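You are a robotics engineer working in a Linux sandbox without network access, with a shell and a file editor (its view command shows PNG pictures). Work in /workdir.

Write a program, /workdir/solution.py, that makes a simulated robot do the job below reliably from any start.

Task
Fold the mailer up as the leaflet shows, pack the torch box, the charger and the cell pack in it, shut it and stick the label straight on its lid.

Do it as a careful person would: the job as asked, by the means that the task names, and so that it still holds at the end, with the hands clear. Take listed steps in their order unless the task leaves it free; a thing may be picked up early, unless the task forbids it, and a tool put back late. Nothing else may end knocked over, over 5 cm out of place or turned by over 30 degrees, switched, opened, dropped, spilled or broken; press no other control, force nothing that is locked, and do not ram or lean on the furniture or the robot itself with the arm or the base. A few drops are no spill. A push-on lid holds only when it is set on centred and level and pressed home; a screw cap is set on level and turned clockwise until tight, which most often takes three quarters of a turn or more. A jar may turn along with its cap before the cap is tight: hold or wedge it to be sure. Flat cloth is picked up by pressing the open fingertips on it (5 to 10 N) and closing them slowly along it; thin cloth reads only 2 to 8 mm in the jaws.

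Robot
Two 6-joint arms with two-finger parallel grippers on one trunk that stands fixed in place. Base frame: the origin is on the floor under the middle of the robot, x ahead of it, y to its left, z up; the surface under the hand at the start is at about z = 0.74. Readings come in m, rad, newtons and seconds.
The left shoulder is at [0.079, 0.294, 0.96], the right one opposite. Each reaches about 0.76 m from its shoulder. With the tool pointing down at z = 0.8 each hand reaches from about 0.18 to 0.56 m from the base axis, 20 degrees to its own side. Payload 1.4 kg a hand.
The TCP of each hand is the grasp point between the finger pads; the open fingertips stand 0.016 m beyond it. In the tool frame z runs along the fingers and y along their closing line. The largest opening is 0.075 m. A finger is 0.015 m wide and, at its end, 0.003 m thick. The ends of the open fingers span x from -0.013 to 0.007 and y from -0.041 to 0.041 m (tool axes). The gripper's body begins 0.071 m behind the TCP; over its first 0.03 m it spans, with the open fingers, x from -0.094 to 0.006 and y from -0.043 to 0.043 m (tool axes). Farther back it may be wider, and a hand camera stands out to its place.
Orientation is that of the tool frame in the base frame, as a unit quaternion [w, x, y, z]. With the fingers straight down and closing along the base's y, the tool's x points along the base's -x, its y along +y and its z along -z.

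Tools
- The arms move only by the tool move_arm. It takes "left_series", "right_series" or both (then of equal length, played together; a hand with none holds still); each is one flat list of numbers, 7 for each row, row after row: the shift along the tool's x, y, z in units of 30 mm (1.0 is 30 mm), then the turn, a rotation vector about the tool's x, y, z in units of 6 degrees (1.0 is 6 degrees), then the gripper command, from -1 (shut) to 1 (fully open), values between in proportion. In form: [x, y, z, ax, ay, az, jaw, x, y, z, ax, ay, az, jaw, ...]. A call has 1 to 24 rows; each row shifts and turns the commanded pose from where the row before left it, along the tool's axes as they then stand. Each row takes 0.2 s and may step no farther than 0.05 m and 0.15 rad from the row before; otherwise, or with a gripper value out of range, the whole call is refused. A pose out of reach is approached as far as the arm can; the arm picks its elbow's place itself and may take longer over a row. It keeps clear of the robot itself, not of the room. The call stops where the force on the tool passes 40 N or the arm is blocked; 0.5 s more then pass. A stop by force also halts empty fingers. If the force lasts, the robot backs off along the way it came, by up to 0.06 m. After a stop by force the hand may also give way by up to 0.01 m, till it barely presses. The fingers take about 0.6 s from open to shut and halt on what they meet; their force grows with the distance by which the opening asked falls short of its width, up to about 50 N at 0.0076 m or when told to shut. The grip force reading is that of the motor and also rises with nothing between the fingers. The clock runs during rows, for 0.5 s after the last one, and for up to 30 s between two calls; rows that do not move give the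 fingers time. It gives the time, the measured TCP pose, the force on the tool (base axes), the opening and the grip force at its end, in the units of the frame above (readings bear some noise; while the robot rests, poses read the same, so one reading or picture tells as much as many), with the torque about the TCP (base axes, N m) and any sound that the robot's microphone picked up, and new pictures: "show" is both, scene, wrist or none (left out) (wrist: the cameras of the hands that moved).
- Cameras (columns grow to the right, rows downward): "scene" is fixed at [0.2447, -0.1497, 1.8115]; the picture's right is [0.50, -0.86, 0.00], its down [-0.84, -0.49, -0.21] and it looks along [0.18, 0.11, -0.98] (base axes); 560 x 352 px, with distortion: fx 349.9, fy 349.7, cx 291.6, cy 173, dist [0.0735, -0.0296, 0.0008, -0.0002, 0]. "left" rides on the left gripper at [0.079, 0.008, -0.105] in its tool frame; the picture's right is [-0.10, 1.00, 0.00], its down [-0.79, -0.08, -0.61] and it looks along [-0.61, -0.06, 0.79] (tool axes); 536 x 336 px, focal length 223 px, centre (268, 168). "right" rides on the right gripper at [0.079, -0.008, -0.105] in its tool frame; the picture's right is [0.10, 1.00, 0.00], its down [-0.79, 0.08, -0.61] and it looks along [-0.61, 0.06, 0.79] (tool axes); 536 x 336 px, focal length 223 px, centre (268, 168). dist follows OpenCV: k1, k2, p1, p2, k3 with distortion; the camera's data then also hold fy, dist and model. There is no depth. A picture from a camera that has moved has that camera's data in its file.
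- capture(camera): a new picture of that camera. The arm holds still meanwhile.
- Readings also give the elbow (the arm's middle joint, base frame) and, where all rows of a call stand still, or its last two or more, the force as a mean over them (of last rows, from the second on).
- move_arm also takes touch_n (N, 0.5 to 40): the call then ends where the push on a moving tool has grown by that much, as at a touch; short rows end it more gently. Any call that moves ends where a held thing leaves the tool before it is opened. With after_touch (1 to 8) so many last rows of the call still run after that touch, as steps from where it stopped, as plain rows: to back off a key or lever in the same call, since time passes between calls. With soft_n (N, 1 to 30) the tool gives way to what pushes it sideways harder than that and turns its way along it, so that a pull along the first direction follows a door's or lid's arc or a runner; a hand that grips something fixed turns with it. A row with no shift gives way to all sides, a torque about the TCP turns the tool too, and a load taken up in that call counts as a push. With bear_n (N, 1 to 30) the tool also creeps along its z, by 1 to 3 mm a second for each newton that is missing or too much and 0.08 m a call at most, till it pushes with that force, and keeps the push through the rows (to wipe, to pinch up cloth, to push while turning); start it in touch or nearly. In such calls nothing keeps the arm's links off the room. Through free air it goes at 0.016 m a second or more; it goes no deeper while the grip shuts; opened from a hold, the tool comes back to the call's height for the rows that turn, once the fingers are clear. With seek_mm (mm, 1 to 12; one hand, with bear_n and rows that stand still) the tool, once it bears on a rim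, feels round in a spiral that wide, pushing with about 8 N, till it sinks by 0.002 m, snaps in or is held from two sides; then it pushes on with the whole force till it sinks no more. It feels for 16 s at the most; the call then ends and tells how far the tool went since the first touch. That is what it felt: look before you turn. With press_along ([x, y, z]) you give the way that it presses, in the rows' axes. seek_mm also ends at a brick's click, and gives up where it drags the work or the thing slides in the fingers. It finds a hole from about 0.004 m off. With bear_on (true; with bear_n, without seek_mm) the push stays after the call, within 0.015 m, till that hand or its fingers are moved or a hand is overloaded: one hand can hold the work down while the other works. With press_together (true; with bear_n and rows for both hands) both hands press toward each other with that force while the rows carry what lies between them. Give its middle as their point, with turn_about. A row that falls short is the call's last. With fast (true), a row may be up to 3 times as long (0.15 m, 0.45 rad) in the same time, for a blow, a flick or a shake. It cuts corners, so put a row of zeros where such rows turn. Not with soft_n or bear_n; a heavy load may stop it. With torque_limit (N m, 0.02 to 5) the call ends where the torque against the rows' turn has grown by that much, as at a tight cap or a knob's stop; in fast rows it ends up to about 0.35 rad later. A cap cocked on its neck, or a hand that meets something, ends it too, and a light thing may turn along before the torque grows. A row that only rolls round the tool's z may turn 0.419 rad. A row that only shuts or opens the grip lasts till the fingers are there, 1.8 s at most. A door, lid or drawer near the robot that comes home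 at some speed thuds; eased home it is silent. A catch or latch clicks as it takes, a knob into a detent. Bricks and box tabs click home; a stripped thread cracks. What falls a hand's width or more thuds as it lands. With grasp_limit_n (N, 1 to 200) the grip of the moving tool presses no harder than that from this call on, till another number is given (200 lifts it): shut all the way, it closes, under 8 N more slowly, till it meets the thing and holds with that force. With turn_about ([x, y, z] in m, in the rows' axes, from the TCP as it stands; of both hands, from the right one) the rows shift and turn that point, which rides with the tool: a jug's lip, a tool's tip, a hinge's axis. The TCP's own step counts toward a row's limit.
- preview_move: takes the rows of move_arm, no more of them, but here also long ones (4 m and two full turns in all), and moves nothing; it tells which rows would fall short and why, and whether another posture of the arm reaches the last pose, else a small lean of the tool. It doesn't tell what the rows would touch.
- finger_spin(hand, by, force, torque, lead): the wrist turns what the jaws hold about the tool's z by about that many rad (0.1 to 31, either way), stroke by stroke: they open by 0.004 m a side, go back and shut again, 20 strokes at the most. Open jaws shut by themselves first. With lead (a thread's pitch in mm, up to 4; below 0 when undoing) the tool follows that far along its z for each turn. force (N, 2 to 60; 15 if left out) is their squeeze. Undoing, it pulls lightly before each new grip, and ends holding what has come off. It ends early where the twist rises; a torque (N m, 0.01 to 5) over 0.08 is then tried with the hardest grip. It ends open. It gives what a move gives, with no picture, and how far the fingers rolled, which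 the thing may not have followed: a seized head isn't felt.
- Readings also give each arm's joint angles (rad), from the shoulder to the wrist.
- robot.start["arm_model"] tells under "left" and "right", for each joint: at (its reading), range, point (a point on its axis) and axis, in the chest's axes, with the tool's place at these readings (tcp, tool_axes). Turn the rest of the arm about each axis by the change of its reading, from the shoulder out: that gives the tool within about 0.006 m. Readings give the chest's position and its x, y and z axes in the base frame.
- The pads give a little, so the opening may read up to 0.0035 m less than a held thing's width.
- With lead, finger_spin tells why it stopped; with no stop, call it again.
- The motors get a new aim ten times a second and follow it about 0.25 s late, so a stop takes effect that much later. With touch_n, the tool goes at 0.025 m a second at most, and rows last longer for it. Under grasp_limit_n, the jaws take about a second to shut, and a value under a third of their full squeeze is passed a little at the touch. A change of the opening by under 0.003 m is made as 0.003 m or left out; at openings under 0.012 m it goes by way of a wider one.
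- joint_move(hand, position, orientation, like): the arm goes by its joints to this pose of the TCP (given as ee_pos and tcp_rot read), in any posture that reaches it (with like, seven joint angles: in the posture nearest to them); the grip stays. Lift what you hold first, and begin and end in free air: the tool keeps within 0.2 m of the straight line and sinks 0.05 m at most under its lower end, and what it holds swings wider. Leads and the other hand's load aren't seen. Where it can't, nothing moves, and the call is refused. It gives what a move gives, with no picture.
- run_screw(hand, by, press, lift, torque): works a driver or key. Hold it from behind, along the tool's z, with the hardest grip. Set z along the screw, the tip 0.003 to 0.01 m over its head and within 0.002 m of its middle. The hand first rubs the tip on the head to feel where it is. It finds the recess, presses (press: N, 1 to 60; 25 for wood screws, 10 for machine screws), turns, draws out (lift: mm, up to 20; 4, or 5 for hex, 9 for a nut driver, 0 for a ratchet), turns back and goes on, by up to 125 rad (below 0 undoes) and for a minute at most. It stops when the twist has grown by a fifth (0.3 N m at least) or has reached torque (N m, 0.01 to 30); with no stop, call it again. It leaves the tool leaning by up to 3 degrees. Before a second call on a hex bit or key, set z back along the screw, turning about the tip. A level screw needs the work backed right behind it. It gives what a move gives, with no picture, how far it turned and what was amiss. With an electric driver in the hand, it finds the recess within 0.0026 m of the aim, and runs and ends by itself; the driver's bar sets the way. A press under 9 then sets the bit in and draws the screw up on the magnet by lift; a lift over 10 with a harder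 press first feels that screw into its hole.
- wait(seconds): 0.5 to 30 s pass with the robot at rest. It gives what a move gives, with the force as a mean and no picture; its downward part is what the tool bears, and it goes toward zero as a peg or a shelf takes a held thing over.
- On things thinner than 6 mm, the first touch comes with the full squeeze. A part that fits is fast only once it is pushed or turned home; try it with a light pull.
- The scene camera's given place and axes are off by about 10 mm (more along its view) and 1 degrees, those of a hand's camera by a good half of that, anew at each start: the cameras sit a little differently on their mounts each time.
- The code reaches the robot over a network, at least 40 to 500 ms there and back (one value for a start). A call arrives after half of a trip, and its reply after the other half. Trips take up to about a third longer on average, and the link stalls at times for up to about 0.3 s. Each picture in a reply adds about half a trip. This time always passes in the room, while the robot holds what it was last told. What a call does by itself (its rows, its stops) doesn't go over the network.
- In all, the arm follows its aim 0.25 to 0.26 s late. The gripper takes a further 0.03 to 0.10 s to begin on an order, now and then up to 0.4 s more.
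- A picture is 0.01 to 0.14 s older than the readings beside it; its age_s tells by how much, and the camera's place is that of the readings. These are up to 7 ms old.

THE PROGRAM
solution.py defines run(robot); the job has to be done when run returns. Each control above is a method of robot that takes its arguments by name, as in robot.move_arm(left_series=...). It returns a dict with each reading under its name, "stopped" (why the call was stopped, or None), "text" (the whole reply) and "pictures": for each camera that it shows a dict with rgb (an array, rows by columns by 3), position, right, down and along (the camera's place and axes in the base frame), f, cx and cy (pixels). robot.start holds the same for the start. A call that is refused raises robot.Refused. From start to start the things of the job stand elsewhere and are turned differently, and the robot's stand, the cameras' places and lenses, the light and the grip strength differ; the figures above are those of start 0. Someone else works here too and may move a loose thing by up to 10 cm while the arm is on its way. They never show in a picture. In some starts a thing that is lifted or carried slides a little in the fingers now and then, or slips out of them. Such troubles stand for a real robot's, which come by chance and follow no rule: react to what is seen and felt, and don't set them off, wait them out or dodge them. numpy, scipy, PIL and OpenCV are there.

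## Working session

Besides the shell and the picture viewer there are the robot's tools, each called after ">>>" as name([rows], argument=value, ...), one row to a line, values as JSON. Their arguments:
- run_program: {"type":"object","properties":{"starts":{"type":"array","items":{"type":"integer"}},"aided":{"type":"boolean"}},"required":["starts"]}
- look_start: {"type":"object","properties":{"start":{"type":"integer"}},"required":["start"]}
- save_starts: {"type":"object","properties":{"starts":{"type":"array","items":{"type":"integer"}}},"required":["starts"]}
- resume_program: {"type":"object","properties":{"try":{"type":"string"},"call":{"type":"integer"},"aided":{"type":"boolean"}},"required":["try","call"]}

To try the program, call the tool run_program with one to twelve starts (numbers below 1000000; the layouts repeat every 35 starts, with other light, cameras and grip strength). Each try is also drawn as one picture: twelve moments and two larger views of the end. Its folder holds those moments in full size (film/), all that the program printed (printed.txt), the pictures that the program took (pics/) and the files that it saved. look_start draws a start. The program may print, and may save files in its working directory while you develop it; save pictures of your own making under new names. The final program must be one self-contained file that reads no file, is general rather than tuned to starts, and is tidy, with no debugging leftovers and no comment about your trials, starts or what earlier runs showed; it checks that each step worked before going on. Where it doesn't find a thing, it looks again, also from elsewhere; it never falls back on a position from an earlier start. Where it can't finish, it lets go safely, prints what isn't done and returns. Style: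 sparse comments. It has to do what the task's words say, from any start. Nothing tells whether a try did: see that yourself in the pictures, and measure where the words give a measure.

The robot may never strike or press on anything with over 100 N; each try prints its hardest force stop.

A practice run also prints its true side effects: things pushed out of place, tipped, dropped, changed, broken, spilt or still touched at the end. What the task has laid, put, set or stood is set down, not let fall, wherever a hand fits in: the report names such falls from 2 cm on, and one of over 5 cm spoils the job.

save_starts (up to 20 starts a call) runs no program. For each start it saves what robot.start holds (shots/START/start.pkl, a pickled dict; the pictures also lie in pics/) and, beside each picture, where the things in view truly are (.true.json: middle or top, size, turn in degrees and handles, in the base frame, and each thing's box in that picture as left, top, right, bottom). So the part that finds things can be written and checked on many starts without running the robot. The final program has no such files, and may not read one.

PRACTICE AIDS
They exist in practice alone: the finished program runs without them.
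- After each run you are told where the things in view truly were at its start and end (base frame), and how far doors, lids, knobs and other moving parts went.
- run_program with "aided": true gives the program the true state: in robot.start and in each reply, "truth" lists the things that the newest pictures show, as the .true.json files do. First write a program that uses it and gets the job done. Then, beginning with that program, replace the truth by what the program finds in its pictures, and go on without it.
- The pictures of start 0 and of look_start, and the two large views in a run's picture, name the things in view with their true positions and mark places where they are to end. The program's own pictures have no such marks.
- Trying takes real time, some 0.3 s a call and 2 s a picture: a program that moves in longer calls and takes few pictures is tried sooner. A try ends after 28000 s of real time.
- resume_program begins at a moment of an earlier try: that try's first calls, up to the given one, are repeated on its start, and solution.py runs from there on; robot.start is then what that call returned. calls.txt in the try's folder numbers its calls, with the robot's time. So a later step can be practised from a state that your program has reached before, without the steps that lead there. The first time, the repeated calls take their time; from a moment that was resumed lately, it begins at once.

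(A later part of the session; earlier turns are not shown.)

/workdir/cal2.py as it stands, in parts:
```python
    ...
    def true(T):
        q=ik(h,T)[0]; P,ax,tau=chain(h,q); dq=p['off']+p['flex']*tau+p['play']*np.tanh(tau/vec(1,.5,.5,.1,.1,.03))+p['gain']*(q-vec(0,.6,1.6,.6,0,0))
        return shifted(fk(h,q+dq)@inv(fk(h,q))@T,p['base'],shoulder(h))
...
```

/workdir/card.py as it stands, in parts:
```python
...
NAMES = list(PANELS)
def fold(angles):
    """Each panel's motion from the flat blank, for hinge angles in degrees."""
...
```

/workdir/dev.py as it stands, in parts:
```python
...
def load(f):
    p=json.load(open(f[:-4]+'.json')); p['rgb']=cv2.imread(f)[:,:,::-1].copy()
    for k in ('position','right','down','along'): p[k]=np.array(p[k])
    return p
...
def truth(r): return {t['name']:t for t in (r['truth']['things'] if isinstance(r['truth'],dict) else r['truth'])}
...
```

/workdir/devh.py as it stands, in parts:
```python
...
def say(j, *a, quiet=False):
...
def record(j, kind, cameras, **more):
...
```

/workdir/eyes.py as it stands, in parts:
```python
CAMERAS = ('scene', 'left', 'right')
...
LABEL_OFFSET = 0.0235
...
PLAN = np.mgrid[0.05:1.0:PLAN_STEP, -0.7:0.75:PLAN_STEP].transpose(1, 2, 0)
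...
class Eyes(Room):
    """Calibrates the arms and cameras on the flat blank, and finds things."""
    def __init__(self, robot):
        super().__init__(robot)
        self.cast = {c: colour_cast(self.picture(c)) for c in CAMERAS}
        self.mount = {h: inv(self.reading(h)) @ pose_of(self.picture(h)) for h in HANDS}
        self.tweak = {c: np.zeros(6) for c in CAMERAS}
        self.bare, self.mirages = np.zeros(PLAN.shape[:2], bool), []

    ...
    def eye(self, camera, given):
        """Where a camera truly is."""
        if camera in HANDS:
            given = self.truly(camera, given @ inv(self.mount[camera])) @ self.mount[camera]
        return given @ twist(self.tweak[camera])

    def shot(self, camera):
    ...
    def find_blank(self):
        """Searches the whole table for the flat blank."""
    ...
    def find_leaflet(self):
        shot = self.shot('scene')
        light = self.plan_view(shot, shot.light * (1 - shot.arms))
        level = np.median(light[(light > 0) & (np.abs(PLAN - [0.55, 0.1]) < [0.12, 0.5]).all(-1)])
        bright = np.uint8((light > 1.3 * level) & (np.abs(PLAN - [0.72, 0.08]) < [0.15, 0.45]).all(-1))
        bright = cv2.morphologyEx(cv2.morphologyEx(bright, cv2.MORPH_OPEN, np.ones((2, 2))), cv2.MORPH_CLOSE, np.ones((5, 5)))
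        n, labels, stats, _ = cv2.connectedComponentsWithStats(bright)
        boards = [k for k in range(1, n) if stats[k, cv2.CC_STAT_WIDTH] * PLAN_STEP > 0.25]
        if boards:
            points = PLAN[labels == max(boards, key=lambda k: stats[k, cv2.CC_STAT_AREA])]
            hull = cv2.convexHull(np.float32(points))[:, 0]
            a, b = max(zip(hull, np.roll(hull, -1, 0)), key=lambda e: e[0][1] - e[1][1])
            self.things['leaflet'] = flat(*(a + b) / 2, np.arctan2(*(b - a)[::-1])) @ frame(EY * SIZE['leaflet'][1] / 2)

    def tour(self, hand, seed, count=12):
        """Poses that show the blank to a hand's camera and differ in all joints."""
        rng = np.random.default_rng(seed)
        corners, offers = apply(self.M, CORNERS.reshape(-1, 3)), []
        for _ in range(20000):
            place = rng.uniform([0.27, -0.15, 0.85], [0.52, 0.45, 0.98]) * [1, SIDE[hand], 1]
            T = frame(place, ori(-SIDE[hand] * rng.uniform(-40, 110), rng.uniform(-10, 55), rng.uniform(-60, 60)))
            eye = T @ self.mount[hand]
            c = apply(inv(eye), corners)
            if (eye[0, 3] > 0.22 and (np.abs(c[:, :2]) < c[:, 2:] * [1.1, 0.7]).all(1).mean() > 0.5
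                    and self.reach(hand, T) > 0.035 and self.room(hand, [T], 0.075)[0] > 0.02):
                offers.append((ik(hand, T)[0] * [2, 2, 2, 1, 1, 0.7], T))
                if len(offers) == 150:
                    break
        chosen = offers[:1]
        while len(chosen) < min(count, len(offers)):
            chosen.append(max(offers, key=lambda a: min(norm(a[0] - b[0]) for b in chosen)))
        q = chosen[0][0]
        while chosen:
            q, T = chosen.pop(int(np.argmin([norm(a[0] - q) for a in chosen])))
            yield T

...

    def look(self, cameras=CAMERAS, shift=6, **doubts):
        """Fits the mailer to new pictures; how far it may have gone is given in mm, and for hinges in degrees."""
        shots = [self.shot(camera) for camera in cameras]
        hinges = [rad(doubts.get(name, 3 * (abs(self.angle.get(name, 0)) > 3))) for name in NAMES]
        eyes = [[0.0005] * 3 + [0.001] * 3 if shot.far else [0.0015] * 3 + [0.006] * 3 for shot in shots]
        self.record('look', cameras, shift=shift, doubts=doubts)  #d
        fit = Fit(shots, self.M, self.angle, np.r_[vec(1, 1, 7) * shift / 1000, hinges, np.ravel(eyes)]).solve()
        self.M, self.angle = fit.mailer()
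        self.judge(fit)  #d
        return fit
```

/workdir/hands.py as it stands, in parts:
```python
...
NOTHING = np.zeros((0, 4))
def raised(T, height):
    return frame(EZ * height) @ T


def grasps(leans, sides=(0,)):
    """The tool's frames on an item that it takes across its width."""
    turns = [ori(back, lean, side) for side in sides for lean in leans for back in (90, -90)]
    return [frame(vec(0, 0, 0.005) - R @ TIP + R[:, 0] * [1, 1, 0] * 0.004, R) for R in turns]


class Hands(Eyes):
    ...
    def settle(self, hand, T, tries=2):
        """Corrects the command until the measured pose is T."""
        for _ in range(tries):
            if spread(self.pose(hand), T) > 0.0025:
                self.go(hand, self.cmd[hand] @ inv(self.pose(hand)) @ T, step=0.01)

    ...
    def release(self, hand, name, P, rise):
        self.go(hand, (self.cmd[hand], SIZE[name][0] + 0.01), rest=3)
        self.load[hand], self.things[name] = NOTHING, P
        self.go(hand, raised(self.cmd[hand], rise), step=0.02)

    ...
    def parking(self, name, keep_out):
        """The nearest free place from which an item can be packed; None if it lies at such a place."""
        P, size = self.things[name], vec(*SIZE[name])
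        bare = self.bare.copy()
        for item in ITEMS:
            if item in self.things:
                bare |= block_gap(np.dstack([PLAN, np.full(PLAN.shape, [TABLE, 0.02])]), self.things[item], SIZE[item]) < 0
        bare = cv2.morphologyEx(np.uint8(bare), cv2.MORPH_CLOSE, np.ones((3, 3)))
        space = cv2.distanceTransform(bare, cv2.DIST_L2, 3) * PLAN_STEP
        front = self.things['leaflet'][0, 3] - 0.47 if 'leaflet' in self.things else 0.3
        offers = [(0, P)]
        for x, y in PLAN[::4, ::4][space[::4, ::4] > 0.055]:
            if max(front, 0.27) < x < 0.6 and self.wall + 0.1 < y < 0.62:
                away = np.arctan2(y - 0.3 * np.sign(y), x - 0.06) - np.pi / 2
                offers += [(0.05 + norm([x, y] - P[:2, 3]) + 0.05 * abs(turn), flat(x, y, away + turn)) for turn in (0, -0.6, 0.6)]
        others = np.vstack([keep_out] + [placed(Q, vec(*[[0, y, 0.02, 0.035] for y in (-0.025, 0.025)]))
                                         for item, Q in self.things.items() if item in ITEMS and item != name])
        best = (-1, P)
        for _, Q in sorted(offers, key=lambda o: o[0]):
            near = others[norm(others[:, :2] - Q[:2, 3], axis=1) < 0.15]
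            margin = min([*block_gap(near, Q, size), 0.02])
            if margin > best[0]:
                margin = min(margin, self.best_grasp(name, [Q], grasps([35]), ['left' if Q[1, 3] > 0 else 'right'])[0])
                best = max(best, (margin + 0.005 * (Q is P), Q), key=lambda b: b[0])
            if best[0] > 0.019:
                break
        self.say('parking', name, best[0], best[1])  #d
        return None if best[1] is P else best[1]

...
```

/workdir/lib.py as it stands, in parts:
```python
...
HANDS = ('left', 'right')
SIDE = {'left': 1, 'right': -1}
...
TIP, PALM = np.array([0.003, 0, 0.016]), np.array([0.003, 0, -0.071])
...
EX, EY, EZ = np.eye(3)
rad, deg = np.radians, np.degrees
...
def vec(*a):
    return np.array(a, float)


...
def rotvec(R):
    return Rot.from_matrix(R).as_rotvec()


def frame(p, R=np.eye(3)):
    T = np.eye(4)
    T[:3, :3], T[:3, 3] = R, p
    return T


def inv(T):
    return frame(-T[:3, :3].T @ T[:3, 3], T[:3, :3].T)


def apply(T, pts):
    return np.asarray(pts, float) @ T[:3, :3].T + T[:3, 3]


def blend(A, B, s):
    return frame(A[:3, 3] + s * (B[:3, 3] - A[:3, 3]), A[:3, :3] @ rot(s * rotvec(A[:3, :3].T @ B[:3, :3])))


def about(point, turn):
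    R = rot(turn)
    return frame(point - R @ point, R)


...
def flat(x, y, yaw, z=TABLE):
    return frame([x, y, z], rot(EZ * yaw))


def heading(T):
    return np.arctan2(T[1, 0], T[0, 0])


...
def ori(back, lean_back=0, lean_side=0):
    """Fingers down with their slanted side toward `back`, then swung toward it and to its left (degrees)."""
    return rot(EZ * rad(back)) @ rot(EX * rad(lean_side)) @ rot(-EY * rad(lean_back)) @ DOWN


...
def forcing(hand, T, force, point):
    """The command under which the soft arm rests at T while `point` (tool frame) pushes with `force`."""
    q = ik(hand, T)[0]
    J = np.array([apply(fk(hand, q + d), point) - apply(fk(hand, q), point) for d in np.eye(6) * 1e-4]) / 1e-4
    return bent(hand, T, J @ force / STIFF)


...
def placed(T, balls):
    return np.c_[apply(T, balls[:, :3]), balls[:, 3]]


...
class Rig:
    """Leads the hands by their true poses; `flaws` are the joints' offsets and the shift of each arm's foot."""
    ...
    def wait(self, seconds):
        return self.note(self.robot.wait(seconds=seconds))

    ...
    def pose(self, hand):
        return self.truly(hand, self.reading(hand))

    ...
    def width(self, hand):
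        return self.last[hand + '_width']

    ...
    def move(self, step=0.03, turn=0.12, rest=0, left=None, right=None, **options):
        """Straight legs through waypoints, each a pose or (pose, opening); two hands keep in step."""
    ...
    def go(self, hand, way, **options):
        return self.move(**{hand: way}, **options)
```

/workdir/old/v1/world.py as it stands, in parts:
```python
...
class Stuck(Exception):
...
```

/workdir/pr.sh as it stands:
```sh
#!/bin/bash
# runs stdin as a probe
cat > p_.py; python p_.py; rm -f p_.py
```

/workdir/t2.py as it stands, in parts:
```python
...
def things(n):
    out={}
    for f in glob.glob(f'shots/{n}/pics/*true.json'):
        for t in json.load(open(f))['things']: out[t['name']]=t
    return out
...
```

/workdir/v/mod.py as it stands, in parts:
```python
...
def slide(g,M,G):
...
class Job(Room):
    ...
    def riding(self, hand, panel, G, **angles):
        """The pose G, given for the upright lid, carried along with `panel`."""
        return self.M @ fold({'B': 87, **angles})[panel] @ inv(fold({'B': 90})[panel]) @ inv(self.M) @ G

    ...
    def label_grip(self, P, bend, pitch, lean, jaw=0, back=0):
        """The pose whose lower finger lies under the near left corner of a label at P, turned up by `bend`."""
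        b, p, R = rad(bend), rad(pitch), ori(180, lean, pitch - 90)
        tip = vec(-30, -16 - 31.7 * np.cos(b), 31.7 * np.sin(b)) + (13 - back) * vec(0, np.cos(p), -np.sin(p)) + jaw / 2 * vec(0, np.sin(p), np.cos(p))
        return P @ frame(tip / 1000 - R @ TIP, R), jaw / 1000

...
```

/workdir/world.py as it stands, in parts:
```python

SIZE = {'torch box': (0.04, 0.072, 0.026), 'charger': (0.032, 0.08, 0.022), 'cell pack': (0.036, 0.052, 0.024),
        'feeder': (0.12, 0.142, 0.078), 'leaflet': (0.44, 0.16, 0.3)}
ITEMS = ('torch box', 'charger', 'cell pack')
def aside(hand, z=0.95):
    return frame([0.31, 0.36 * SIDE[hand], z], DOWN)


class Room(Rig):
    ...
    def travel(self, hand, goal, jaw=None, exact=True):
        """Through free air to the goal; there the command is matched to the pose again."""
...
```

```bash
cd /workdir && python - <<'E'
s=open('eyes.py').read()
s=s.replace('''    def look(self, cameras=CAMERAS, shift=6, **doubts):
        """Fits the mailer to new pictures; how far it may have gone is given in mm, and for hinges in degrees."""
        shots = [self.shot(camera) for camera in cameras]
        hinges = [rad(doubts.get(name, 3 * (abs(self.angle.get(name, 0)) > 3))) for name in NAMES]
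''','''    def look(self, cameras=CAMERAS, shift=6, **expected):
        """Fits the mailer to new pictures. It may have shifted by some mm; for hinges, give (angle, doubt) in degrees."""
        shots = [self.shot(camera) for camera in cameras]
        self.angle.update({name: angle for name, (angle, _) in expected.items()})
        hinges = [rad(expected[name][1] if name in expected else 3 * (abs(self.angle[name]) > 3)) for name in NAMES]
''').replace("doubts=doubts)","expected=expected)")
s=s.replace("self.bare, self.mirages = np.zeros(PLAN.shape[:2], bool), []","self.bare, self.mirages, self.doubted = np.zeros(PLAN.shape[:2], bool), [], None")
open('eyes.py','w').write(s)
E
cat > job.py <<'E'


L, R = HANDS


class Job(Sites):
    def land(self, hand, u, v, turn, finger=0):
        self.go(hand, self.at(hand, u, v, 16, turn, finger), step=0.02)
        self.go(hand, self.at(hand, u, v, -8, turn, finger), step=0.005, rest=1)
        return self.tip(hand, finger)[2]

    def pin(self, hand, u, v, turn, force=20):
        self.land(hand, u, v, turn)
        self.go(hand, forcing(hand, self.pose(hand), -EZ * force, TIP), step=0.012)
        self.say('pin', hand)  #d

    def unpin(self, hand, rise=0.04):
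        self.go(hand, [raised(self.pose(hand), 0.003), raised(self.pose(hand), rise)], step=0.02)

    def lift_ear(self):
        """Drags the left back ear up by its edge."""
        turn, finger, v = (90, 15, -12), 35, 85
        at = lambda u, z: self.at(L, u, v, z, turn, finger)
        z = self.land(L, -165, v, turn, finger)
        self.go(L, [at(-165, z - 3), at(-121, z - 3)], step=0.008)
        self.go(L, [at(-117, z + 20), at(-105, z + 45)])
        self.go(L, at(-175, z + 45), step=0.02)
        self.look(['scene', L], 3, eLB=(15, 10), B=(0, 2))
        self.say('ear', L, z)  #d

    def raise_back(self):
        """Turns the back wall up a little by its ear."""
        pin = (-25, 25, (90, 22, -15))
        self.travel(R, self.at(R, *pin[:2], 50, pin[2]), 0)
        self.travel(L, self.at(L, -165, 85, 50, (90, 15, -12), 35), 0.07)
        self.look()
        self.pin(R, *pin)
        self.until('lift an ear', lambda: self.angle['eLB'] > 12, self.lift_ear)
        turn, finger, v = (90, -8, -42), 20, 92
        self.go(L, (self.at(L, -190, v, 40, turn, finger), 0.04))
        z = self.land(L, -172, v, turn, finger)
        self.go(L, [self.at(L, u, v, z + 1, turn, finger) for u in (-165, -116)], step=0.008)
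        G = self.at(L, -104, v, z + 12, turn)
        self.go(L, (G, 0), step=0.004, rest=3, grasp_limit_n=30)
        self.say('grip', L, z)  #d
        swing = lambda a: self.M @ fold({'B': a})['B'] @ inv(self.M) @ G
        self.go(L, [swing(a) for a in (15, 30, 45, 60, 45, 25)], step=0.008, turn=0.08)
        self.go(L, [(swing(25), 0.02), swing(25), swing(25) @ frame(-EZ * 0.07)], step=0.015)
        self.unpin(R)
        self.look(B=(20, 8), eLB=(15, 10))
        self.say('raised')  #d

    def fold_back(self):
        """Gets a finger under the lid and lays the back wall over as far as it goes."""
        pin, r = (0, -7, 42), 135
        self.travel(R, self.at(R, -50, -42, 50, pin), 0)
        self.travel(L, self.at(L, -190, 170, 70, (90, 20, -55)), 0)
        self.pin(R, -50, -42, pin)
        self.go(L, [self.at(L, u, 61.5 + r, z, (90, 20, -55)) for u, z in ((-175, 20), (-160, 5), (-80, 5))], step=0.01)
        self.say('in', L)  #d

        def arc(a, force=0):
            s, c = np.sin(rad(a)), np.cos(rad(a))
            turn = (90, np.interp(a, [0, 60], [20, 0]), np.interp(a, [25, 60], [-55, -70]))
            return self.at(L, np.interp(a, [0, 60], [-80, -58]), 61.5 + r * c, r * s + 3, turn, 0, (0, -force * s, force * c))
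        self.go(L, [arc(a) for a in (10, 20, 30, 45, 60, 75, 90, 105, 120)], step=0.02)
        self.say(120, L)  #d
        self.go(L, [arc(135, 2), arc(146, 4)], step=0.015, rest=1)
        self.say(146, L)  #d
        self.go(L, [arc(a) for a in (130, 110, 90, 70, 55)] + [self.at(L, -190, 130, 130, (90, 15, -55))], step=0.025)
        self.unpin(R)
        self.look(shift=10, B=(68, 8), lid=(0, 4), tuck=(0, 5), eLB=(8, 8), eRB=(0, 4), wL=(0, 5))
        self.say('back')  #d

    def fold_front(self):
        """Tips the mailer on its back, takes the front wall and brings it down upright."""
        B = self.angle['B']

        def lid(a, before=5, u=-20):
            s, c = np.sin(rad(a)), np.cos(rad(a))
            return self.at(R, u, 61.5 + 150 * c - before * s, 150 * s + before * c, (90, 50, 0))

        def hold(tilt, bend, r=34):
            p = apply(fold({'floor': tilt, 'F': bend})['F'], [0, -0.0615 - r / 1000, 0.0015]) * 1000
            return self.at(L, -50, *p[1:], (0, 10, 90 - tilt - bend))
        self.travel(L, self.at(L, -200, -60, 220, (0, 10, 25)), 0.075)
        self.travel(R, lid(B, 90, -60), 0)
        self.go(R, lid(B, 15))
        self.go(R, [lid(a) for a in (B - 15, B - 30, 22)], step=0.012)
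        self.go(R, [raised(lid(22), 0.19), self.at(R, -230, 120, 260, (90, 30, 0))], step=0.04)
        self.look(shift=10, floor=(B - 6, 8), B=(B - 6, 8))
        self.say('over', R)  #d
        t = self.angle['floor']
        self.go(L, [hold(t, 0, 100), hold(t, 0)], step=0.025)
        self.go(L, (hold(t, 0), 0), rest=4, grasp_limit_n=30)
        self.say('grip', L)  #d
        way, start = [], self.M
        for s in (0.2, 0.4, 0.6, 0.8, 1):
            self.M = blend(start, self.sites['ears'], s)
            way.append(hold(t * (1 - s), s * t))
        self.go(L, way + [hold(0, 90), hold(0, 100), hold(0, 90)], step=0.02)
        self.say('down', L)  #d
        self.settle(L, hold(0, 90))
        self.grip = L, inv(self.M) @ hold(0, 90)
        self.follow()
        self.angle['floor'] = 0
        self.look(shift=8, F=(90, 3), B=(B, 8), floor=(0, 2))
        self.regrip()

    def regrip(self):
        self.grip = self.grip[0], inv(self.M) @ self.pose(self.grip[0])

    def follow(self):
        """The held mailer is where the hand has got to."""
        hand, T = self.grip
        T = self.M @ T
        D = self.pose(hand) @ inv(T)
        self.M = frame((apply(D, T[:3, 3]) - T[:3, 3]) * [1, 1, 0]) @ about(T[:3, 3], EZ * rotvec(D[:3, :3])[2]) @ self.M

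    def carry(self, goal):
        """Slides the held mailer to `goal`."""
        hand, T = self.grip
        self.go(hand, [raised(blend(self.M, goal, s) @ T, 0.002) for s in (0.25, 0.5, 0.75, 1)], step=0.02)
        self.settle(hand, goal @ T)
        self.follow()

    def hold_front(self, hand):
        at = lambda v, z: self.at(hand, -38, v, z, (0, 28, 0))
        v = -61.5 - 20 * np.cos(rad(self.angle['F']))
        self.travel(hand, at(v - 4, 90), 0.075)
        self.go(hand, at(v, 28), step=0.02)
        self.go(hand, (at(-61.5, 28), 0), step=0.003, rest=8, grasp_limit_n=30)
        self.say('hold', hand)  #d
        T = at(-61.5, self.tip(hand)[2] + 1)
        self.go(hand, T)
        self.settle(hand, T)
        self.grip = hand, inv(self.M) @ T
        self.follow()
        self.look(shift=5, F=(90, 3))
        self.regrip()

    def hold_side(self, hand, z=25):
        at = lambda z: self.at(hand, -95, -8, z, (90, 32, 0))
        self.travel(hand, at(95), 0.04)
        self.go(hand, at(z), step=0.02)
        self.go(hand, (at(z), 0), rest=6, grasp_limit_n=30)
        self.say('hold', hand)  #d
        self.grip = hand, inv(self.M) @ self.pose(hand)

    def let_go(self, jaw=0.05):
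        hand, self.grip = self.grip[0], None
        T = self.pose(hand)
        self.go(hand, [(T, jaw), T, T, raised(T, 0.075)], step=0.025)

    def ear_way(self, hand, wall, psi, rho=38):
        s = 1 if wall == 'B' else -1
        p = apply(fold(self.angle)[wall], vec(-95 - rho * np.cos(rad(psi)), s * (61.5 + (20 if s > 0 else 30)), 1.5 + rho * np.sin(rad(psi))) / 1000) * 1000
        if s > 0:
            turn = [np.interp(psi, [20, 90, 130], c) for c in ((70, 45, 20), (15, 40, 42), (-48, -15, 15))]
        else:
            turn = (0, 32, np.interp(psi, [0, 90], [10, 0]))
        return self.at(hand, *p, turn)

    def fold_ears(self, hand):
        n = hand[0].upper()
        way = lambda *a: self.ear_way(hand, *a)
        self.travel(hand, raised(way('F', -30), 0.06), 0)
        self.go(hand, [way('F', a) for a in (-30, 0, 30, 60, 90, 115, 140, 165, 190)], step=0.012)
        self.say('F', hand)  #d
        self.go(hand, [way('F', 150), raised(way('F', 130), 0.05)], step=0.015)
        self.go(hand, self.at(hand, -180, 0, 90, (40, 25, -25)))
        self.follow()
        self.look(['scene', hand], 3, **{f'e{n}F': (88, 12)})
        self.say('F off')  #d
        self.go(hand, [way('B', -10, 100), way('B', -30)])
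        self.go(hand, [way('B', a) for a in (0, 20, 40, 60, 80, 100, 120, 135, 150, 165, 185)], step=0.012)
        self.say('B', hand)  #d
        self.go(hand, [way('B', 160), way('B', 130), way('B', 130) @ frame(-EZ * 0.08)], step=0.015)
        self.follow()
        self.look(CAMERAS, 3, B=(self.angle['B'] - 5, 10), **{f'e{n}B': (88, 12)})
        self.say('B off')  #d

    def nudge_back(self, hand):
        """Pushes the back wall upright again, from behind the lid."""
        arc = lambda a, u=-65: self.at(hand, u, 61.5 + 110 * np.cos(rad(a)), 110 * np.sin(rad(a)) + 3, (90, 20, -55))
        clear, a = self.at(hand, -200, 60, 110, (70, 25, -40)), self.angle['B'] - 15
        self.go(hand, [clear, arc(a, -175), arc(a)])
        self.go(hand, [arc(a + 25), arc(95)], step=0.015)
        self.go(hand, [arc(62), arc(62, -185), clear])
        self.follow()
        self.look(['scene', hand], 3, B=(68, 8))
        self.say('nudged')  #d

    def roll_side(self, hand):
        n = hand[0].upper()
        low, v = (90, 25, -22), -8
        self.travel(hand, self.at(hand, -250, v, 60, low), 0)
        self.look(['scene', hand], 3)
        z = self.land(hand, -248, v, low)
        self.go(hand, [self.at(hand, -248, v, z - 3, low), self.at(hand, -213, v, z - 3, low)], step=0.008)
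        self.go(hand, [self.at(hand, u, v, z + h, low) for u, h in ((-207, 15), (-185, 35), (-160, 52), (-135, 58))], step=0.025)
        self.say('lift', hand)  #d

        def up(a, r=70, force=3):
            s, c = np.sin(rad(a)), np.cos(rad(a))
            return self.at(hand, -101 - r * c, v, r * s + 2, (90, 25, np.interp(a, [10, 90], [-40, -62])), 0, (force * s, 0, force * c))
        self.go(hand, [self.at(hand, -210, v, 80, low), self.at(hand, -265, v, 50, low)])
        self.follow()
        self.look(['scene', hand], 3, **{n + 'o': (15, 10), n + 't': (3, 3), n + 'i': (20, 15)})
        self.say('out', hand)  #d
        self.go(hand, up(6, 160, 0), step=0.02)
        self.go(hand, [up(2, 150, 0), up(3, 73, 0)], step=0.012)
        self.say('in', hand)  #d
        self.go(hand, [up(a) for a in (15, 30, 45)], step=0.015)
        self.follow()
        self.go(hand, [up(65, 74), up(90, 74)], step=0.015)
        self.say('up', hand)  #d

        def roll(lean, jaw, z, force=4, u=-100):
            return self.at(hand, u, v, z, (90, 25 + 7 * (1 - lean / 65), -lean), jaw / 2, (force, 0, -3 * (lean < 60))), jaw / 1000
        self.go(hand, [up(45, 105, 0), roll(62, 70, 36, 0, -190)], rest=1)
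        self.follow()
        self.look(['scene', hand], 3, **{n + 'o': (50, 12), n + 't': (5, 5), n + 'i': (self.angle[n + 'i'], 15)})
        self.say('back', hand)  #d
        for way in ([(62, 70, 36, 0, -135), (62, 70, 38)], [(45, 62, 40)], [(25, 55, 40)], [(10, 48, 35), (0, 36, 28, 2)]):
            self.go(hand, [roll(*a) for a in way], step=0.012)
            self.say(way[-1][0], hand)  #d
        for _ in range(12):
            if self.tip(hand)[2] < 38:
                break
            self.wait(8)
            self.say('wait', hand)  #d
        self.follow()
        T = self.at(hand, -95, v, 22, (90, 32, 0))
        for _ in range(6):
            self.go(hand, (T, 0), step=0.005, rest=6, grasp_limit_n=15)
            self.say('pinch', hand)  #d
            if self.width(hand) < 0.0105 and not self.last['stopped']:
                break

    def lock(self, hand):
        """Pinches the rolled wall and presses its tabs home with the palm."""
        n = hand[0].upper()
        at = lambda z, force=0: self.at(hand, -95, 30, z, (90, 50, 0), 0, (0, 0, -force), PALM)
        clicks = self.clicks
        self.go(hand, (at(22), 0), step=0.006, rest=4, grasp_limit_n=10)
        self.say('lean', hand)  #d
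        for _ in range(4):
            if self.width(hand) < 0.0105:
                break
            self.go(hand, (at(22), 0), rest=6, grasp_limit_n=25)
            self.say('pinch', hand)  #d
        for force in (8, 18, 26, 30, 33, 36):
            self.go(hand, (at(14, force), 0), step=0.01, rest=5, grasp_limit_n=10)
            self.say('palm', force, hand)  #d
            if self.clicks > clicks + 1 or self.last['stopped']:
                break
        self.go(hand, [at(20), (at(20), 0.04), at(20), raised(at(20), 0.07)], step=0.02)
        self.follow()
        self.look(B=(88, 5), F=(89, 3), **{n + 'o': (90, 8), n + 't': (82, 8), n + 'i': (98, 12), f'e{n}F': (90, 2), f'e{n}B': (90, 2)})
        self.say('locked', self.clicks - clicks)  #d
        return self.clicks > clicks

    def until(self, what, done, step, tries=4):
        for _ in range(tries):
            if done():
                return
            step()
        if not done():
            raise Stuck('could not ' + what)

    def erect(self):
        self.slide(self.sites['flat'])
        self.mark('placed')  #d
        self.until('raise the back wall', lambda: self.angle['B'] > 13, self.raise_back, 2)
        self.until('fold the back wall', lambda: self.angle['B'] > 55, self.fold_back, 2)
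        self.mark('back')  #d
        self.fold_front()
        self.mark('front')  #d
        self.fold_ears(R)
        self.carry(self.sites['left'])
        self.let_go()
        self.travel(L, aside(L), exact=False)
        self.look(F=(58, 10))
        self.hold_front(R)
        self.fold_ears(L)
        self.nudge_back(L)
        self.mark('ears')  #d
        self.roll_side(L)
        self.lock(L)
        self.mark('left')  #d
        self.hold_side(L)
        self.grip, keep = (R,), self.grip
        self.let_go()
        self.grip = keep
        self.travel(R, aside(R), exact=False)
        self.carry(self.sites['right'])
        self.roll_side(R)
        self.lock(R)
        self.mark('right')  #d
E
./pr.sh <<'E'
exec(open('dev.py').read())
for f in ('world.py','eyes.py'): exec(compile(open(f).read(),f,'exec'))
Rig.say=lambda *a,**k:None
out={}
class F:
    def __init__(s,st): s.start=st
for i in range(35):
    d=pickle.load(open(f'shots/{i}/start.pkl','rb'))
    j=Eyes(F(d)); j.find_leaflet(); P=j.things.get('leaflet')
    T={t['name']:t for c in ('scene','left','right') for t in json.load(open(f'shots/{i}/pics/000_{c}.true.json'))['things']}
    try: j.find_blank(); e=j.M[:2,3]-T['mailer']['centre'][:2]
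    except Stuck: e=np.zeros(2)*np.nan
    foot=apply(P,[0,-.08,0]) if P is not None else np.zeros(3)
    print(i,'foot %.3f %.3f yaw %.0f'%(*foot[:2],deg(heading(P)) if P is not None else 0),'err',np.round(e*1000),'corr %.3f'%(foot[0]-e[0]),'blank',T['mailer']['centre'][:2],T['mailer']['yaw'],'label',T['label']['centre'][:2])
    out[i]=(None if P is None else frame([*-np.nan_to_num(e),0])@P,T)
pickle.dump(out,open('layouts.pkl','wb'))
E
```

```text
0 foot 0.732 -0.104 yaw -91 err [-18. -21.] corr 0.750 blank [0.419, 0.027] -66.0 label [0.506, -0.351]
1 foot 0.760 -0.018 yaw -89 err [-2.  4.] corr 0.762 blank [0.411, 0.055] -83.0 label [0.479, -0.366]
2 foot 0.714 0.116 yaw -91 err [ 8. -8.] corr 0.706 blank [0.336, 0.163] -119.0 label [0.456, -0.188]
3 foot 0.692 0.162 yaw -87 err [-2.  4.] corr 0.694 blank [0.362, 0.15] -92.0 label [0.488, -0.214]
4 foot 0.686 0.090 yaw -88 err [ 1. -5.] corr 0.685 blank [0.496, 0.15] 121.0 label [0.506, -0.225]
5 foot 0.706 0.140 yaw -93 err [12.  2.] corr 0.694 blank [0.38, 0.109] -73.0 label [0.538, -0.218]
6 foot 0.748 -0.102 yaw -75 err [-9.  9.] corr 0.757 blank [0.436, -0.074] 82.0 label [0.532, -0.384]
7 foot 0.794 -0.022 yaw -90 err [-12.  21.] corr 0.806 blank [0.445, 0.086] -103.0 label [0.649, -0.372]
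8 foot 0.714 0.082 yaw -85 err [14. 16.] corr 0.700 blank [0.306, 0.085] -89.0 label [0.318, -0.386]
9 foot 0.700 0.030 yaw -93 err [ 3. -2.] corr 0.697 blank [0.335, 0.061] -92.0 label [0.483, -0.166]
10 foot 0.714 0.176 yaw -93 err [13.  9.] corr 0.701 blank [0.285, 0.095] -91.0 label [0.544, -0.272]
11 foot 0.698 0.002 yaw -90 err [-10.  -7.] corr 0.708 blank [0.429, 0.041] -9.0 label [0.375, -0.282]
12 foot 0.774 -0.048 yaw -88 err [ 16. -11.] corr 0.758 blank [0.386, -0.015] -125.0 label [0.567, -0.434]
13 foot 0.778 0.008 yaw -90 err [22. 12.] corr 0.756 blank [0.369, -0.047] -113.0 label [0.622, -0.339]
14 foot 0.772 0.088 yaw -91 err [28. -5.] corr 0.744 blank [0.439, 0.128] -116.0 label [0.472, -0.31]
15 foot 0.730 0.346 yaw -118 err [-25.  33.] corr 0.755 blank [0.263, -0.079] -82.0 label [0.446, -0.323]
16 foot 0.724 -0.196 yaw -89 err [-20. -18.] corr 0.744 blank [0.432, -0.056] -93.0 label [0.512, -0.317]
17 foot 0.738 0.078 yaw -89 err [-7.  3.] corr 0.745 blank [0.375, 0.008] -106.0 label [0.475, -0.364]
18 foot 0.802 0.110 yaw -86 err [11.  4.] corr 0.791 blank [0.443, 0.072] -90.0 label [0.65, -0.271]
19 foot 0.752 0.010 yaw -85 err [-3.  1.] corr 0.755 blank [0.356, 0.036] -102.0 label [0.6, -0.276]
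20 foot 0.766 0.002 yaw -84 err [-16.  -1.] corr 0.782 blank [0.411, 0.075] -109.0 label [0.633, -0.29]
21 foot 0.738 -0.108 yaw -90 err [-12. -13.] corr 0.750 blank [0.473, -0.128] -32.0 label [0.557, -0.385]
22 foot 0.730 0.188 yaw -90 err [-25.   0.] corr 0.755 blank [0.443, 0.151] -86.0 label [0.591, -0.223]
23 foot 0.824 -0.032 yaw -93 err [12. 13.] corr 0.812 blank [0.4, 0.0] -78.0 label [0.56, -0.304]
24 foot 0.752 0.018 yaw -89 err [ -4. -16.] corr 0.756 blank [0.369, -0.032] -81.0 label [0.541, -0.419]
25 foot 0.752 -0.170 yaw -89 err [  2. -16.] corr 0.750 blank [0.407, -0.08] -115.0 label [0.462, -0.406]
26 foot 0.728 -0.120 yaw -93 err [-11.  -0.] corr 0.739 blank [0.377, 0.129] -98.0 label [0.482, -0.297]
27 foot 0.782 0.098 yaw -93 err [-10.  -5.] corr 0.792 blank [0.466, 0.104] -80.0 label [0.632, -0.164]
28 foot 0.650 0.036 yaw -91 err [ -1. -18.] corr 0.651 blank [0.341, 0.147] -66.0 label [0.483, -0.224]
29 foot 0.690 0.122 yaw -90 err [-12.  33.] corr 0.702 blank [0.45, 0.014] -1.0 label [0.436, -0.25]
30 foot 0.750 0.070 yaw -88 err [-3. -3.] corr 0.753 blank [0.409, 0.148] -97.0 label [0.587, -0.102]
31 foot 0.658 0.156 yaw -88 err [10. 16.] corr 0.648 blank [0.265, 0.117] -83.0 label [0.363, -0.217]
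32 foot 0.764 0.000 yaw -83 err [  5. -24.] corr 0.759 blank [0.53, 0.175] 121.0 label [0.556, -0.176]
33 foot 0.802 0.020 yaw -87 err [1. 6.] corr 0.801 blank [0.47, 0.081] 48.0 label [0.619, -0.222]
34 foot 0.752 0.034 yaw -91 err [5. 4.] corr 0.747 blank [0.403, 0.088] -77.0 label [0.517, -0.201]
```

```bash
cd /workdir && python - <<'E'
s=open('eyes.py').read()
a=s.index("        if boards:\n"); b=s.index("    def tour(")
s=s[:a]+'''        if boards:
            board = labels == max(boards, key=lambda k: stats[k, cv2.CC_STAT_AREA])
            self.foot = np.percentile(PLAN[board.argmax(0)[board.any(0)], 0, 0], 25)
        self.things['leaflet'] = flat(self.foot + SIZE['leaflet'][0] / 2, 0, 0)

'''+s[b:]
s=s.replace("self.bare, self.mirages, self.doubted = np.zeros(PLAN.shape[:2], bool), [], None","self.bare, self.foot, self.mirages, self.doubted = np.zeros(PLAN.shape[:2], bool), 0.7, [], None")
open('eyes.py','w').write(s)
s=open('world.py').read()
s=s.replace("'leaflet': (0.44, 0.16, 0.3)","'leaflet': (0.4, 2, 0.3)")
open('world.py','w').write(s)
s=open('hands.py').read()
s=s.replace("        front = self.things['leaflet'][0, 3] - 0.47 if 'leaflet' in self.things else 0.3\n","").replace("max(front, 0.27)","max(self.foot - 0.46, 0.27)")
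open('hands.py','w').write(s)
E
cat > job2.py <<'E'

    def pack(self, name, u, shove=0):
        """Sets an item on the mailer's floor at u, after sliding it there by `shove` to make room (mm)."""
        _, hand, G = self.best_grasp(name, [self.find(name)], grasps((35, 30, 40)))
        held = self.pick(hand, name, G)
        if held is None:
            return
        self.go(hand, raised(self.cmd[hand], 0.035), step=0.015)
        place = lambda u: self.M @ flat(u / 1000, 0.002, np.pi * (G[1, 0] > 0), 0.003)
        self.travel(hand, raised(place(u + shove) @ held, 0.08))
        self.look()
        self.settle(hand, raised(place(u + shove) @ held, 0.08))
        self.go(hand, raised(self.cmd[hand], -0.068), step=0.015)
        if shove:
            self.go(hand, frame(-self.M[:3, 0] * shove / 1000) @ self.cmd[hand], step=0.008)
        self.go(hand, raised(self.cmd[hand], -0.015), step=0.005, rest=1)
        self.say('put', hand)  #d
        self.release(hand, name, place(u), 0.085)
        self.record('packed', CAMERAS, name=name)  #d
        self.say('at', self.true_place(name))  #d
        self.packed.append(name)
        self.travel(hand, aside(hand), exact=False)

    def riding(self, panel, G, **angles):
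        """The pose G, given for the upright lid, carried along with `panel`."""
        return self.M @ fold({'B': 87, **angles})[panel] @ inv(fold({'B': 90})[panel]) @ inv(self.M) @ G

    def fold_wings(self):
        def pose(hand, wing, lid, rise=0):
            name = 'w' + hand[0].upper()
            return self.riding(name, self.at(hand, -124, 61.5, 146, (0, 30, 0)), lid=lid, **{name: wing}) @ frame(-EZ * rise)

        def both(*way, jaw=0):
            return {h: [(pose(h, *w), jaw) for w in way] for h in HANDS}
        for hand in HANDS:
            self.travel(hand, pose(hand, 5, self.angle['lid'], 0.06), 0.05)
        self.look(lid=(self.angle['lid'], 4))
        lid = self.angle['lid']
        self.move(**both((5, lid), jaw=0.05), step=0.02)
        self.move(**both((5, lid)), rest=6, grasp_limit_n=25)
        self.say('grip', L, R)  #d
        self.move(**both(*[(w, 7) for w in (20, 40, 60, 80, 94)]), step=0.012)
        self.say('in', L)  #d
        self.move(**both((95, 15), (94, 30), (92, 44), (92, 51)), step=0.012, rest=3)
        self.say('down', L)  #d
        self.move(**both((91, 40), (90, 28)), step=0.012)
        self.say('eased', L)  #d
        self.move(**{h: [(pose(h, 90, 28), 0.014)] * 3 + [pose(h, 88, 28, 0.04), frame(-self.M[:3, 0] * SIDE[h] * 0.06) @ pose(h, 80, 25, 0.04)]
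                     for h in HANDS}, step=0.015)
        self.look(shift=15, lid=(21, 6), wL=(82, 8), wR=(82, 8))
        self.say('wings')  #d

    def back_up(self):
        """Sets a finger behind the back wall."""
        at = lambda u, v, z: self.at(R, u, v, z, (90, 4, -50))
        self.travel(R, at(-150, 90, 60), 0)
        self.go(R, [at(-45, 85, 35), at(-45, 68, 35)], step=0.015)

    def fold_tuck(self):
        grasp = lambda tuck, lid, rise=0: self.riding('tuck', self.at(L, 35, 61.5, 214, (0, 18, 0)), lid=lid, tuck=tuck) @ frame(-EZ * rise)
        lid = self.angle['lid']
        self.travel(L, grasp(0, lid, 0.07), 0.06)
        self.go(L, grasp(0, lid), step=0.02)
        self.go(L, (grasp(0, lid), 0), rest=6, grasp_limit_n=25)
        self.say('grip', L)  #d
        self.go(L, [grasp(a, 23) for a in (15, 30, 45, 62, 45, 30)], step=0.012)
        self.say('turned', L)  #d
        self.go(L, [(grasp(30, 23), 0.03)] * 2 + [grasp(30, 23, 0.055)], step=0.02)
        self.look(lid=(21, 5), tuck=(25, 10))
        self.say('tuck')  #d

    def shut_lid(self):
        def astride(lid, depth, jaw, behind=0, tilt=0, force=0, along=0):
            p = apply(fold({'B': 90, 'lid': lid})['lid'], vec(5, 244 - depth, -behind) / 1000) * 1000
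            return self.at(L, *p, (0, 57, lid - tilt), max(jaw, 6) / 2, (0, along * 0.3, -force - along)), jaw / 1000

        def crease(tuck, force, behind, r=40, tilt=22):
            jaw = (r * np.sin(rad(tuck)) + behind + 3) / np.cos(rad(tilt))
            return astride(22, jaw * np.sin(rad(tilt)) - r * np.cos(rad(tuck)), jaw, behind, tilt, along=force)

        def vee(lid, force):
            return astride(lid, 46, 42, 0, 23, force)
        self.travel(L, astride(22, -90, 25, 20, 22)[0], 0.025)
        self.go(L, crease(5, 0, 20), step=0.025)
        for way in ([(28, 0, 15), (45, 2.5, 13), (60, 4, 12)], [(75, 4.5, 10), (90, 4.5, 8)], [(105, 4.5, 6, 42), (118, 4, 4, 44)]):
            self.go(L, [crease(*a) for a in way], step=0.006)
            self.say(way[-1][0], L)  #d
        self.go(L, vee(22, 2), step=0.003, rest=2)
        self.look(lid=(24, 6), tuck=(130, 15))
        self.say('vee', L)  #d
        if self.angle['tuck'] > 110:
            self.go(L, [vee(23, 12), vee(27, 15)], step=0.012)
            self.go(L, [vee(33, 14), vee(42, 10)], step=0.012)
            self.look(lid=(40, 10), tuck=(135, 8), wL=(88, 5), wR=(88, 5))
            self.say('through', L)  #d
        if self.angle['lid'] < 30:
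            raise Stuck('lid')
        self.go(L, [vee(54, 4), vee(68, 5)], step=0.01)
        self.say('entered', L)  #d
        self.go(L, [astride(71, 48, w, 0, tilt, 6) for w, tilt in ((49, 38), (53, 50), (60, 60), (72, 66))], step=0.006)
        self.say('tilted', L)  #d
        self.go(L, [astride(90, 48, 72, 0, 85, 6), astride(90, 48, 72, 0, 85, 16)], step=0.008, rest=3)
        self.say('pressed', L)  #d
        self.go(L, [astride(90, 48, 72, 10, 85), astride(90, 48, 72, 70, 85)], step=0.015)
        self.look(lid=(88, 8), tuck=(92, 3), wL=(90, 2), wR=(90, 2))
        self.say('shut')  #d

    def label_grip(self, P, bend, pitch, lean, jaw=0, back=0):
        """The pose whose lower finger lies under the near left corner of a label at P, turned up by `bend`."""
        b, p, turn = rad(bend), rad(pitch), ori(180, lean, pitch - 90)
        tip = vec(-30, -16 - 31.7 * np.cos(b), 31.7 * np.sin(b)) + (13 - back) * vec(0, np.cos(p), -np.sin(p)) + jaw / 2 * vec(0, np.sin(p), np.cos(p))
        return P @ frame(tip / 1000 - turn @ TIP, turn), jaw / 1000

    def take_label(self):
        label = lambda: self.things['feeder'] @ frame([0, -LABEL_OFFSET, 0.075])

        def ease(pitch, lean, top):
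            way = [(-25, pitch, 45, 20), (-25, pitch, 45), (pitch, pitch, 0), (top, top, 0), (top, top, 0, 50)]
            reach = min(self.reach(R, self.label_grip(label(), b, p, lean, *a)[0]) for b, p, *a in way)
            return min(0.04, reach) - 1e-4 * (abs(lean - 10) + abs(pitch - 35) + 4 * (88 - top))
        self.find('feeder')
        pitch, lean, top = max(((p, a, t) for p in (25, 35, 45, 55, 65, 72) for a in range(-10, 35, 10) for t in (88, 80, 72)), key=lambda o: ease(*o))
        self.say('label', pitch, lean, top, ease(pitch, lean, top))  #d
        at = lambda bend, pitch, *more: self.label_grip(label(), bend, pitch, lean, *more)
        jaw = min(18 + 13 * np.tan(rad(pitch)) + 12 / np.cos(rad(pitch)), 75)
        self.until('get at the label', lambda: self.hover(R, 'feeder', at(-14, pitch, jaw)[0], jaw / 1000), lambda: None)
        self.go(R, at(-14, pitch, jaw, 30), step=0.015)
        self.settle(R, at(-14, pitch, jaw, 30)[0])
        off = self.cmd[R] @ inv(at(-14, pitch, jaw, 30)[0])
        shifted = lambda *way: [(off @ T, w) for T, w in (at(*a) for a in way)]
        self.go(R, shifted((-14, pitch, jaw)), step=0.01, rest=1)
        self.go(R, shifted(*[(b, pitch, jaw) for b in np.linspace(0, pitch, 4)]), step=0.005, rest=1)
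        self.go(R, shifted(*[(pitch, pitch, w) for w in np.linspace(jaw, 0, 7)]), step=0.005, rest=3, grasp_limit_n=40)
        for p, force in [(p, f) for p in (60, 72, 80, 88) for f in (3, 6) if pitch <= p <= top]:
            way = label()[:3, :3] @ vec(0, -np.cos(rad(p)), np.sin(rad(p)))
            self.go(R, forcing(R, off @ at(p, p)[0], way * force, TIP), step=0.008, rest=2)
            gone = (apply(self.pose(R), TIP) - apply(at(p, p)[0], TIP)) @ way
            self.say('peel', p, force, gone, self.robot.truth.get('label', {}).get('tilt'))  #d
            if gone > 0.01:
                break
        self.go(R, raised(self.pose(R), 0.07), step=0.008)
        self.record('label', CAMERAS)  #d
        return lean

    def lay_label(self, lean):
        place = lambda: self.M @ frame([0.02, 0.002, 0.0645])
        self.load[R] = placed(inv(self.label_grip(np.eye(4), 0, 0, lean)[0]), vec(*[[u, v, 0, 0.008] for u in (-0.045, 0, 0.045) for v in (-0.045, 0, 0.045)]))

        def slope(a, rise=0, pitch=22):
            P = place()
            far = about(apply(P, [0, 0.0475, 0]), -P[:3, 0] * rad(a))
            return raised(far @ self.label_grip(P, pitch - a, pitch - a, lean)[0], rise / 1000)

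        def press(u, v, z, force=0):
            return self.at(L, 20 + u, 2 + v, z, (90, 5, -28), 0, (0, 0, -force))
        self.travel(L, self.at(L, -120, -40, 200, (0, 30, 0)), 0)
        self.travel(R, slope(22, 40))
        self.look()
        self.settle(R, slope(22, 40))
        off = self.cmd[R] @ inv(slope(22, 40))
        self.go(R, off @ slope(22, 15), step=0.01)
        self.record('label', CAMERAS)  #d
        self.go(R, [off @ slope(a) for a in (22, 15, 8, 2)], step=0.004, rest=2)
        self.load[R] = NOTHING
        self.travel(L, press(-25, 28, 100))
        self.go(L, [press(-25, 28, 75), press(-25, 28, 64), press(-25, 28, 64, 10)], step=0.008, rest=2)
        T, out = raised(off @ slope(2), 0.006), -self.M[:3, 1]
        self.go(R, (T, 0.014), rest=3)
        self.go(R, [frame(out * 0.04) @ T, frame(out * 0.05 + EZ * 0.04) @ T], step=0.006)
        self.go(L, [press(-25, 28, 64), press(-25, 28, 80)], step=0.01)
        self.travel(R, aside(R), exact=False)
        for u, v in ((0, 32), (32, 32), (32, 0), (0, 0), (-32, 0), (-32, -32), (0, -32), (32, -32)):
            self.go(L, [press(u, v, 80), press(u, v, 64), press(u, v, 64, 10), press(u, v, 64, 10), press(u, v, 64), press(u, v, 80)], step=0.012)
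        self.travel(L, aside(L), exact=False)
        self.record('label', CAMERAS)  #d

    def finish(self):
        self.carry(self.sites['pack'])
        self.let_go(0.04)
        for hand in HANDS:
            self.travel(hand, aside(hand), exact=False)
        self.look()
        self.packed = []
        for name, u, shove in (('torch box', -36, 0), ('charger', -10, 25), ('cell pack', 37, 0)):
            self.until('pack the ' + name, lambda: name in self.packed, lambda: self.pack(name, u, shove))
        self.mark('packed')  #d
        self.fold_wings()
        self.back_up()
        self.fold_tuck()
        self.shut_lid()
        self.go(R, self.at(R, -150, 90, 60, (90, 4, -50)))
        self.travel(L, aside(L), exact=False)
        self.mark('shut')  #d
        self.lay_label(self.take_label())
        self.mark('label')  #d
E
cat > dry2.py <<'E'
# collects the poses of each stage in the mailer's frame -> poses.pkl
exec(open('dev.py').read())
for f in ('world.py','eyes.py','hands.py'): exec(compile(open(f).read(),f,'exec'))
Sites=Hands
exec(compile(open('job.py').read()+open('job2.py').read(),'job','exec'))
import traceback
POSES=[]
class Dry(Job):
    def __init__(s):
        s.flaws={h:np.zeros(12) for h in HANDS}; s.cmd={h:aside(h) for h in HANDS}; s.jaw={h:.075 for h in HANDS}; s.M=flat(.4,.05,-np.pi/2); s.angle={n:0 for n in NAMES}
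        s.sites={k:s.M for k in ('flat','ears','left','right','pack')}; s.last=dict(stopped=None); s.clicks=0; s.load={h:NOTHING for h in HANDS}; s.things={'feeder':flat(.5,-.3,-np.pi/2)}; s.robot=s; s.truth={}
    def pose(s,h): return s.true.get(h,s.cmd[h]) 
    true={}
    def width(s,h): return 0.003
    def wait(s,t): pass
    def play(s,paths,**o):
        st=[f.name for f in traceback.extract_stack() if f.filename=='job']
        for h,p in paths.items():
            for T,j in p: POSES.append((st,h,inv(s.M)@T,j,dict(s.angle)))
            s.cmd[h],s.jaw[h]=p[-1]; s.true[h]=p[-1][0] if p[-1][0][2,3]>.745 else raised(p[-1][0],.757-p[-1][0][2,3])
        return s.last
    def travel(s,h,T,jaw=None,exact=True):
        s.play({h:[(T,s.jaw[h] if jaw is None else jaw)]})
        if not exact: POSES.pop()
    def look(s,c=None,shift=0,**e): s.angle.update({k:v[0] for k,v in e.items()})
    def follow(s): pass
    def slide(s,g): pass
    def hover(s,*a): return True
    def find(s,n): return flat(.35,.35 if n!='cell pack' else -.3,-np.pi/2)
    def best_grasp(s,n,P,o): return 1,('left' if P[0][1,3]>0 else 'right'),o[0]
    def pick(s,h,n,G): return G
    say=mark=record=true_place=lambda *a,**k:None
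    def take_label(s): return 10
j=Dry(); j.erect(); j.finish()
pickle.dump(POSES,open('poses.pkl','wb'))
STAGE={'raise_back':'flat','fold_back':'back','fold_front':'tip','nudge_back':'left','hold_front':'left','pack':'pack','fold_wings':'lid','back_up':'lid','fold_tuck':'lid','shut_lid':'lid','lay_label':'label'}
groups={}
for st,h,T,jaw,ang in POSES:
    k=[n for n in st if n not in ('erect','finish','until','<lambda>')]
    if not k or k[0] in ('carry','let_go'): continue
    if k[0]=='pack' and abs(T[0,3])>.1: continue
    groups.setdefault((k[0],h),[]).append((T,jaw))
if __name__=='__main__':
  xs=np.arange(.30,.501,.025); ys=(-.05,0,.05,.1,.15,.2,.25)
  print('x:',xs,'y:',ys)
  for (k,h),ps in groups.items():
    ps=ps[::max(1,len(ps)//60)]
    print('%-11s %s'%(k,h[0]),end=' ')
    for y in ys:
        print('|',end='')
        for x in xs:
            m=min(j.reach(h,flat(x,y,-np.pi/2)@T) for T,_ in ps)
            print('#' if m>.02 else '+' if m>.008 else '-' if m>0 else '.',end='')
    print()
E
python dry2.py
```

```text
x: [0.3   0.325 0.35  0.375 0.4   0.425 0.45  0.475 0.5  ] y: (-0.05, 0, 0.05, 0.1, 0.15, 0.2, 0.25)
raise_back  r |..-######|..-######|..-######|..-#####+|..-####-.|..-#+-...|..-......
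raise_back  l |#####....|#####....|####+....|####.....|##+......|#-.......|.........
fold_back   r |...+#####|...+#####|...+#####|...+#####|...+####+|...-.....|.........
fold_back   l |..+##-...|..+##+...|..+##-...|..+#+....|..+......|.........|.........
fold_front  l |..-#####-|..-######|..-######|..-######|..-######|...+#####|......-++
fold_front  r |######-..|####+....|###-.....|+-.......|.........|.........|.........
fold_ears   r |.-####...|.-####+..|.-#####..|.-####+..|.-####+..|.-####...|.-###....
hold_front  r |.########|.########|.########|.########|.########|.######+.|.###+-...
fold_ears   l |.-#####..|.-####+..|.-####...|.-###-...|.-##.....|.........|.........
nudge_back  l |########+|########+|########.|#######-.|######-..|####+....|#++......
roll_side   l |..-######|..-######|..-######|..-######|..-######|..-######|..-#####+
lock        l |.....-###|.....-###|.....-###|.....-###|.....-###|.....-###|.....-###
hold_side   l |..+######|..+######|..+######|..+######|..+######|..+######|..+######
roll_side   r |..+######|..+######|..+######|..+######|..+######|..+####+-|..+#+-...
lock        r |.....+###|.....+###|.....+###|.....+###|.....+###|.....+##+|.....+-..
pack        l |..+######|..+######|..+######|..+######|..+######|..+######|..+######
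pack        r |..+######|..+######|..+######|..+######|..+####+.|..+#+....|.........
fold_wings  l |...+##+..|...+##+..|...++++..|.........|.........|.........|.........
fold_wings  r |...++++..|...+##+..|...+##+..|...+##...|...+#-...|...+.....|.........
back_up     r |#######..|#######-.|#######+.|#######..|######-..|#####-...|####.....
fold_tuck   l |..+##+...|..+####+.|..+#####+|..+######|..--++###|......-+#|.......-+
shut_lid    l |.-#######|.-#######|.-#######|..+######|..-######|.-#+++-..|.........
lay_label   l |++####-..|++#####-.|++######.|++######+|++#######|++######+|...-++--.
lay_label   r |....-####|....-####|....-####|....-####|....-####|....-####|.........
```

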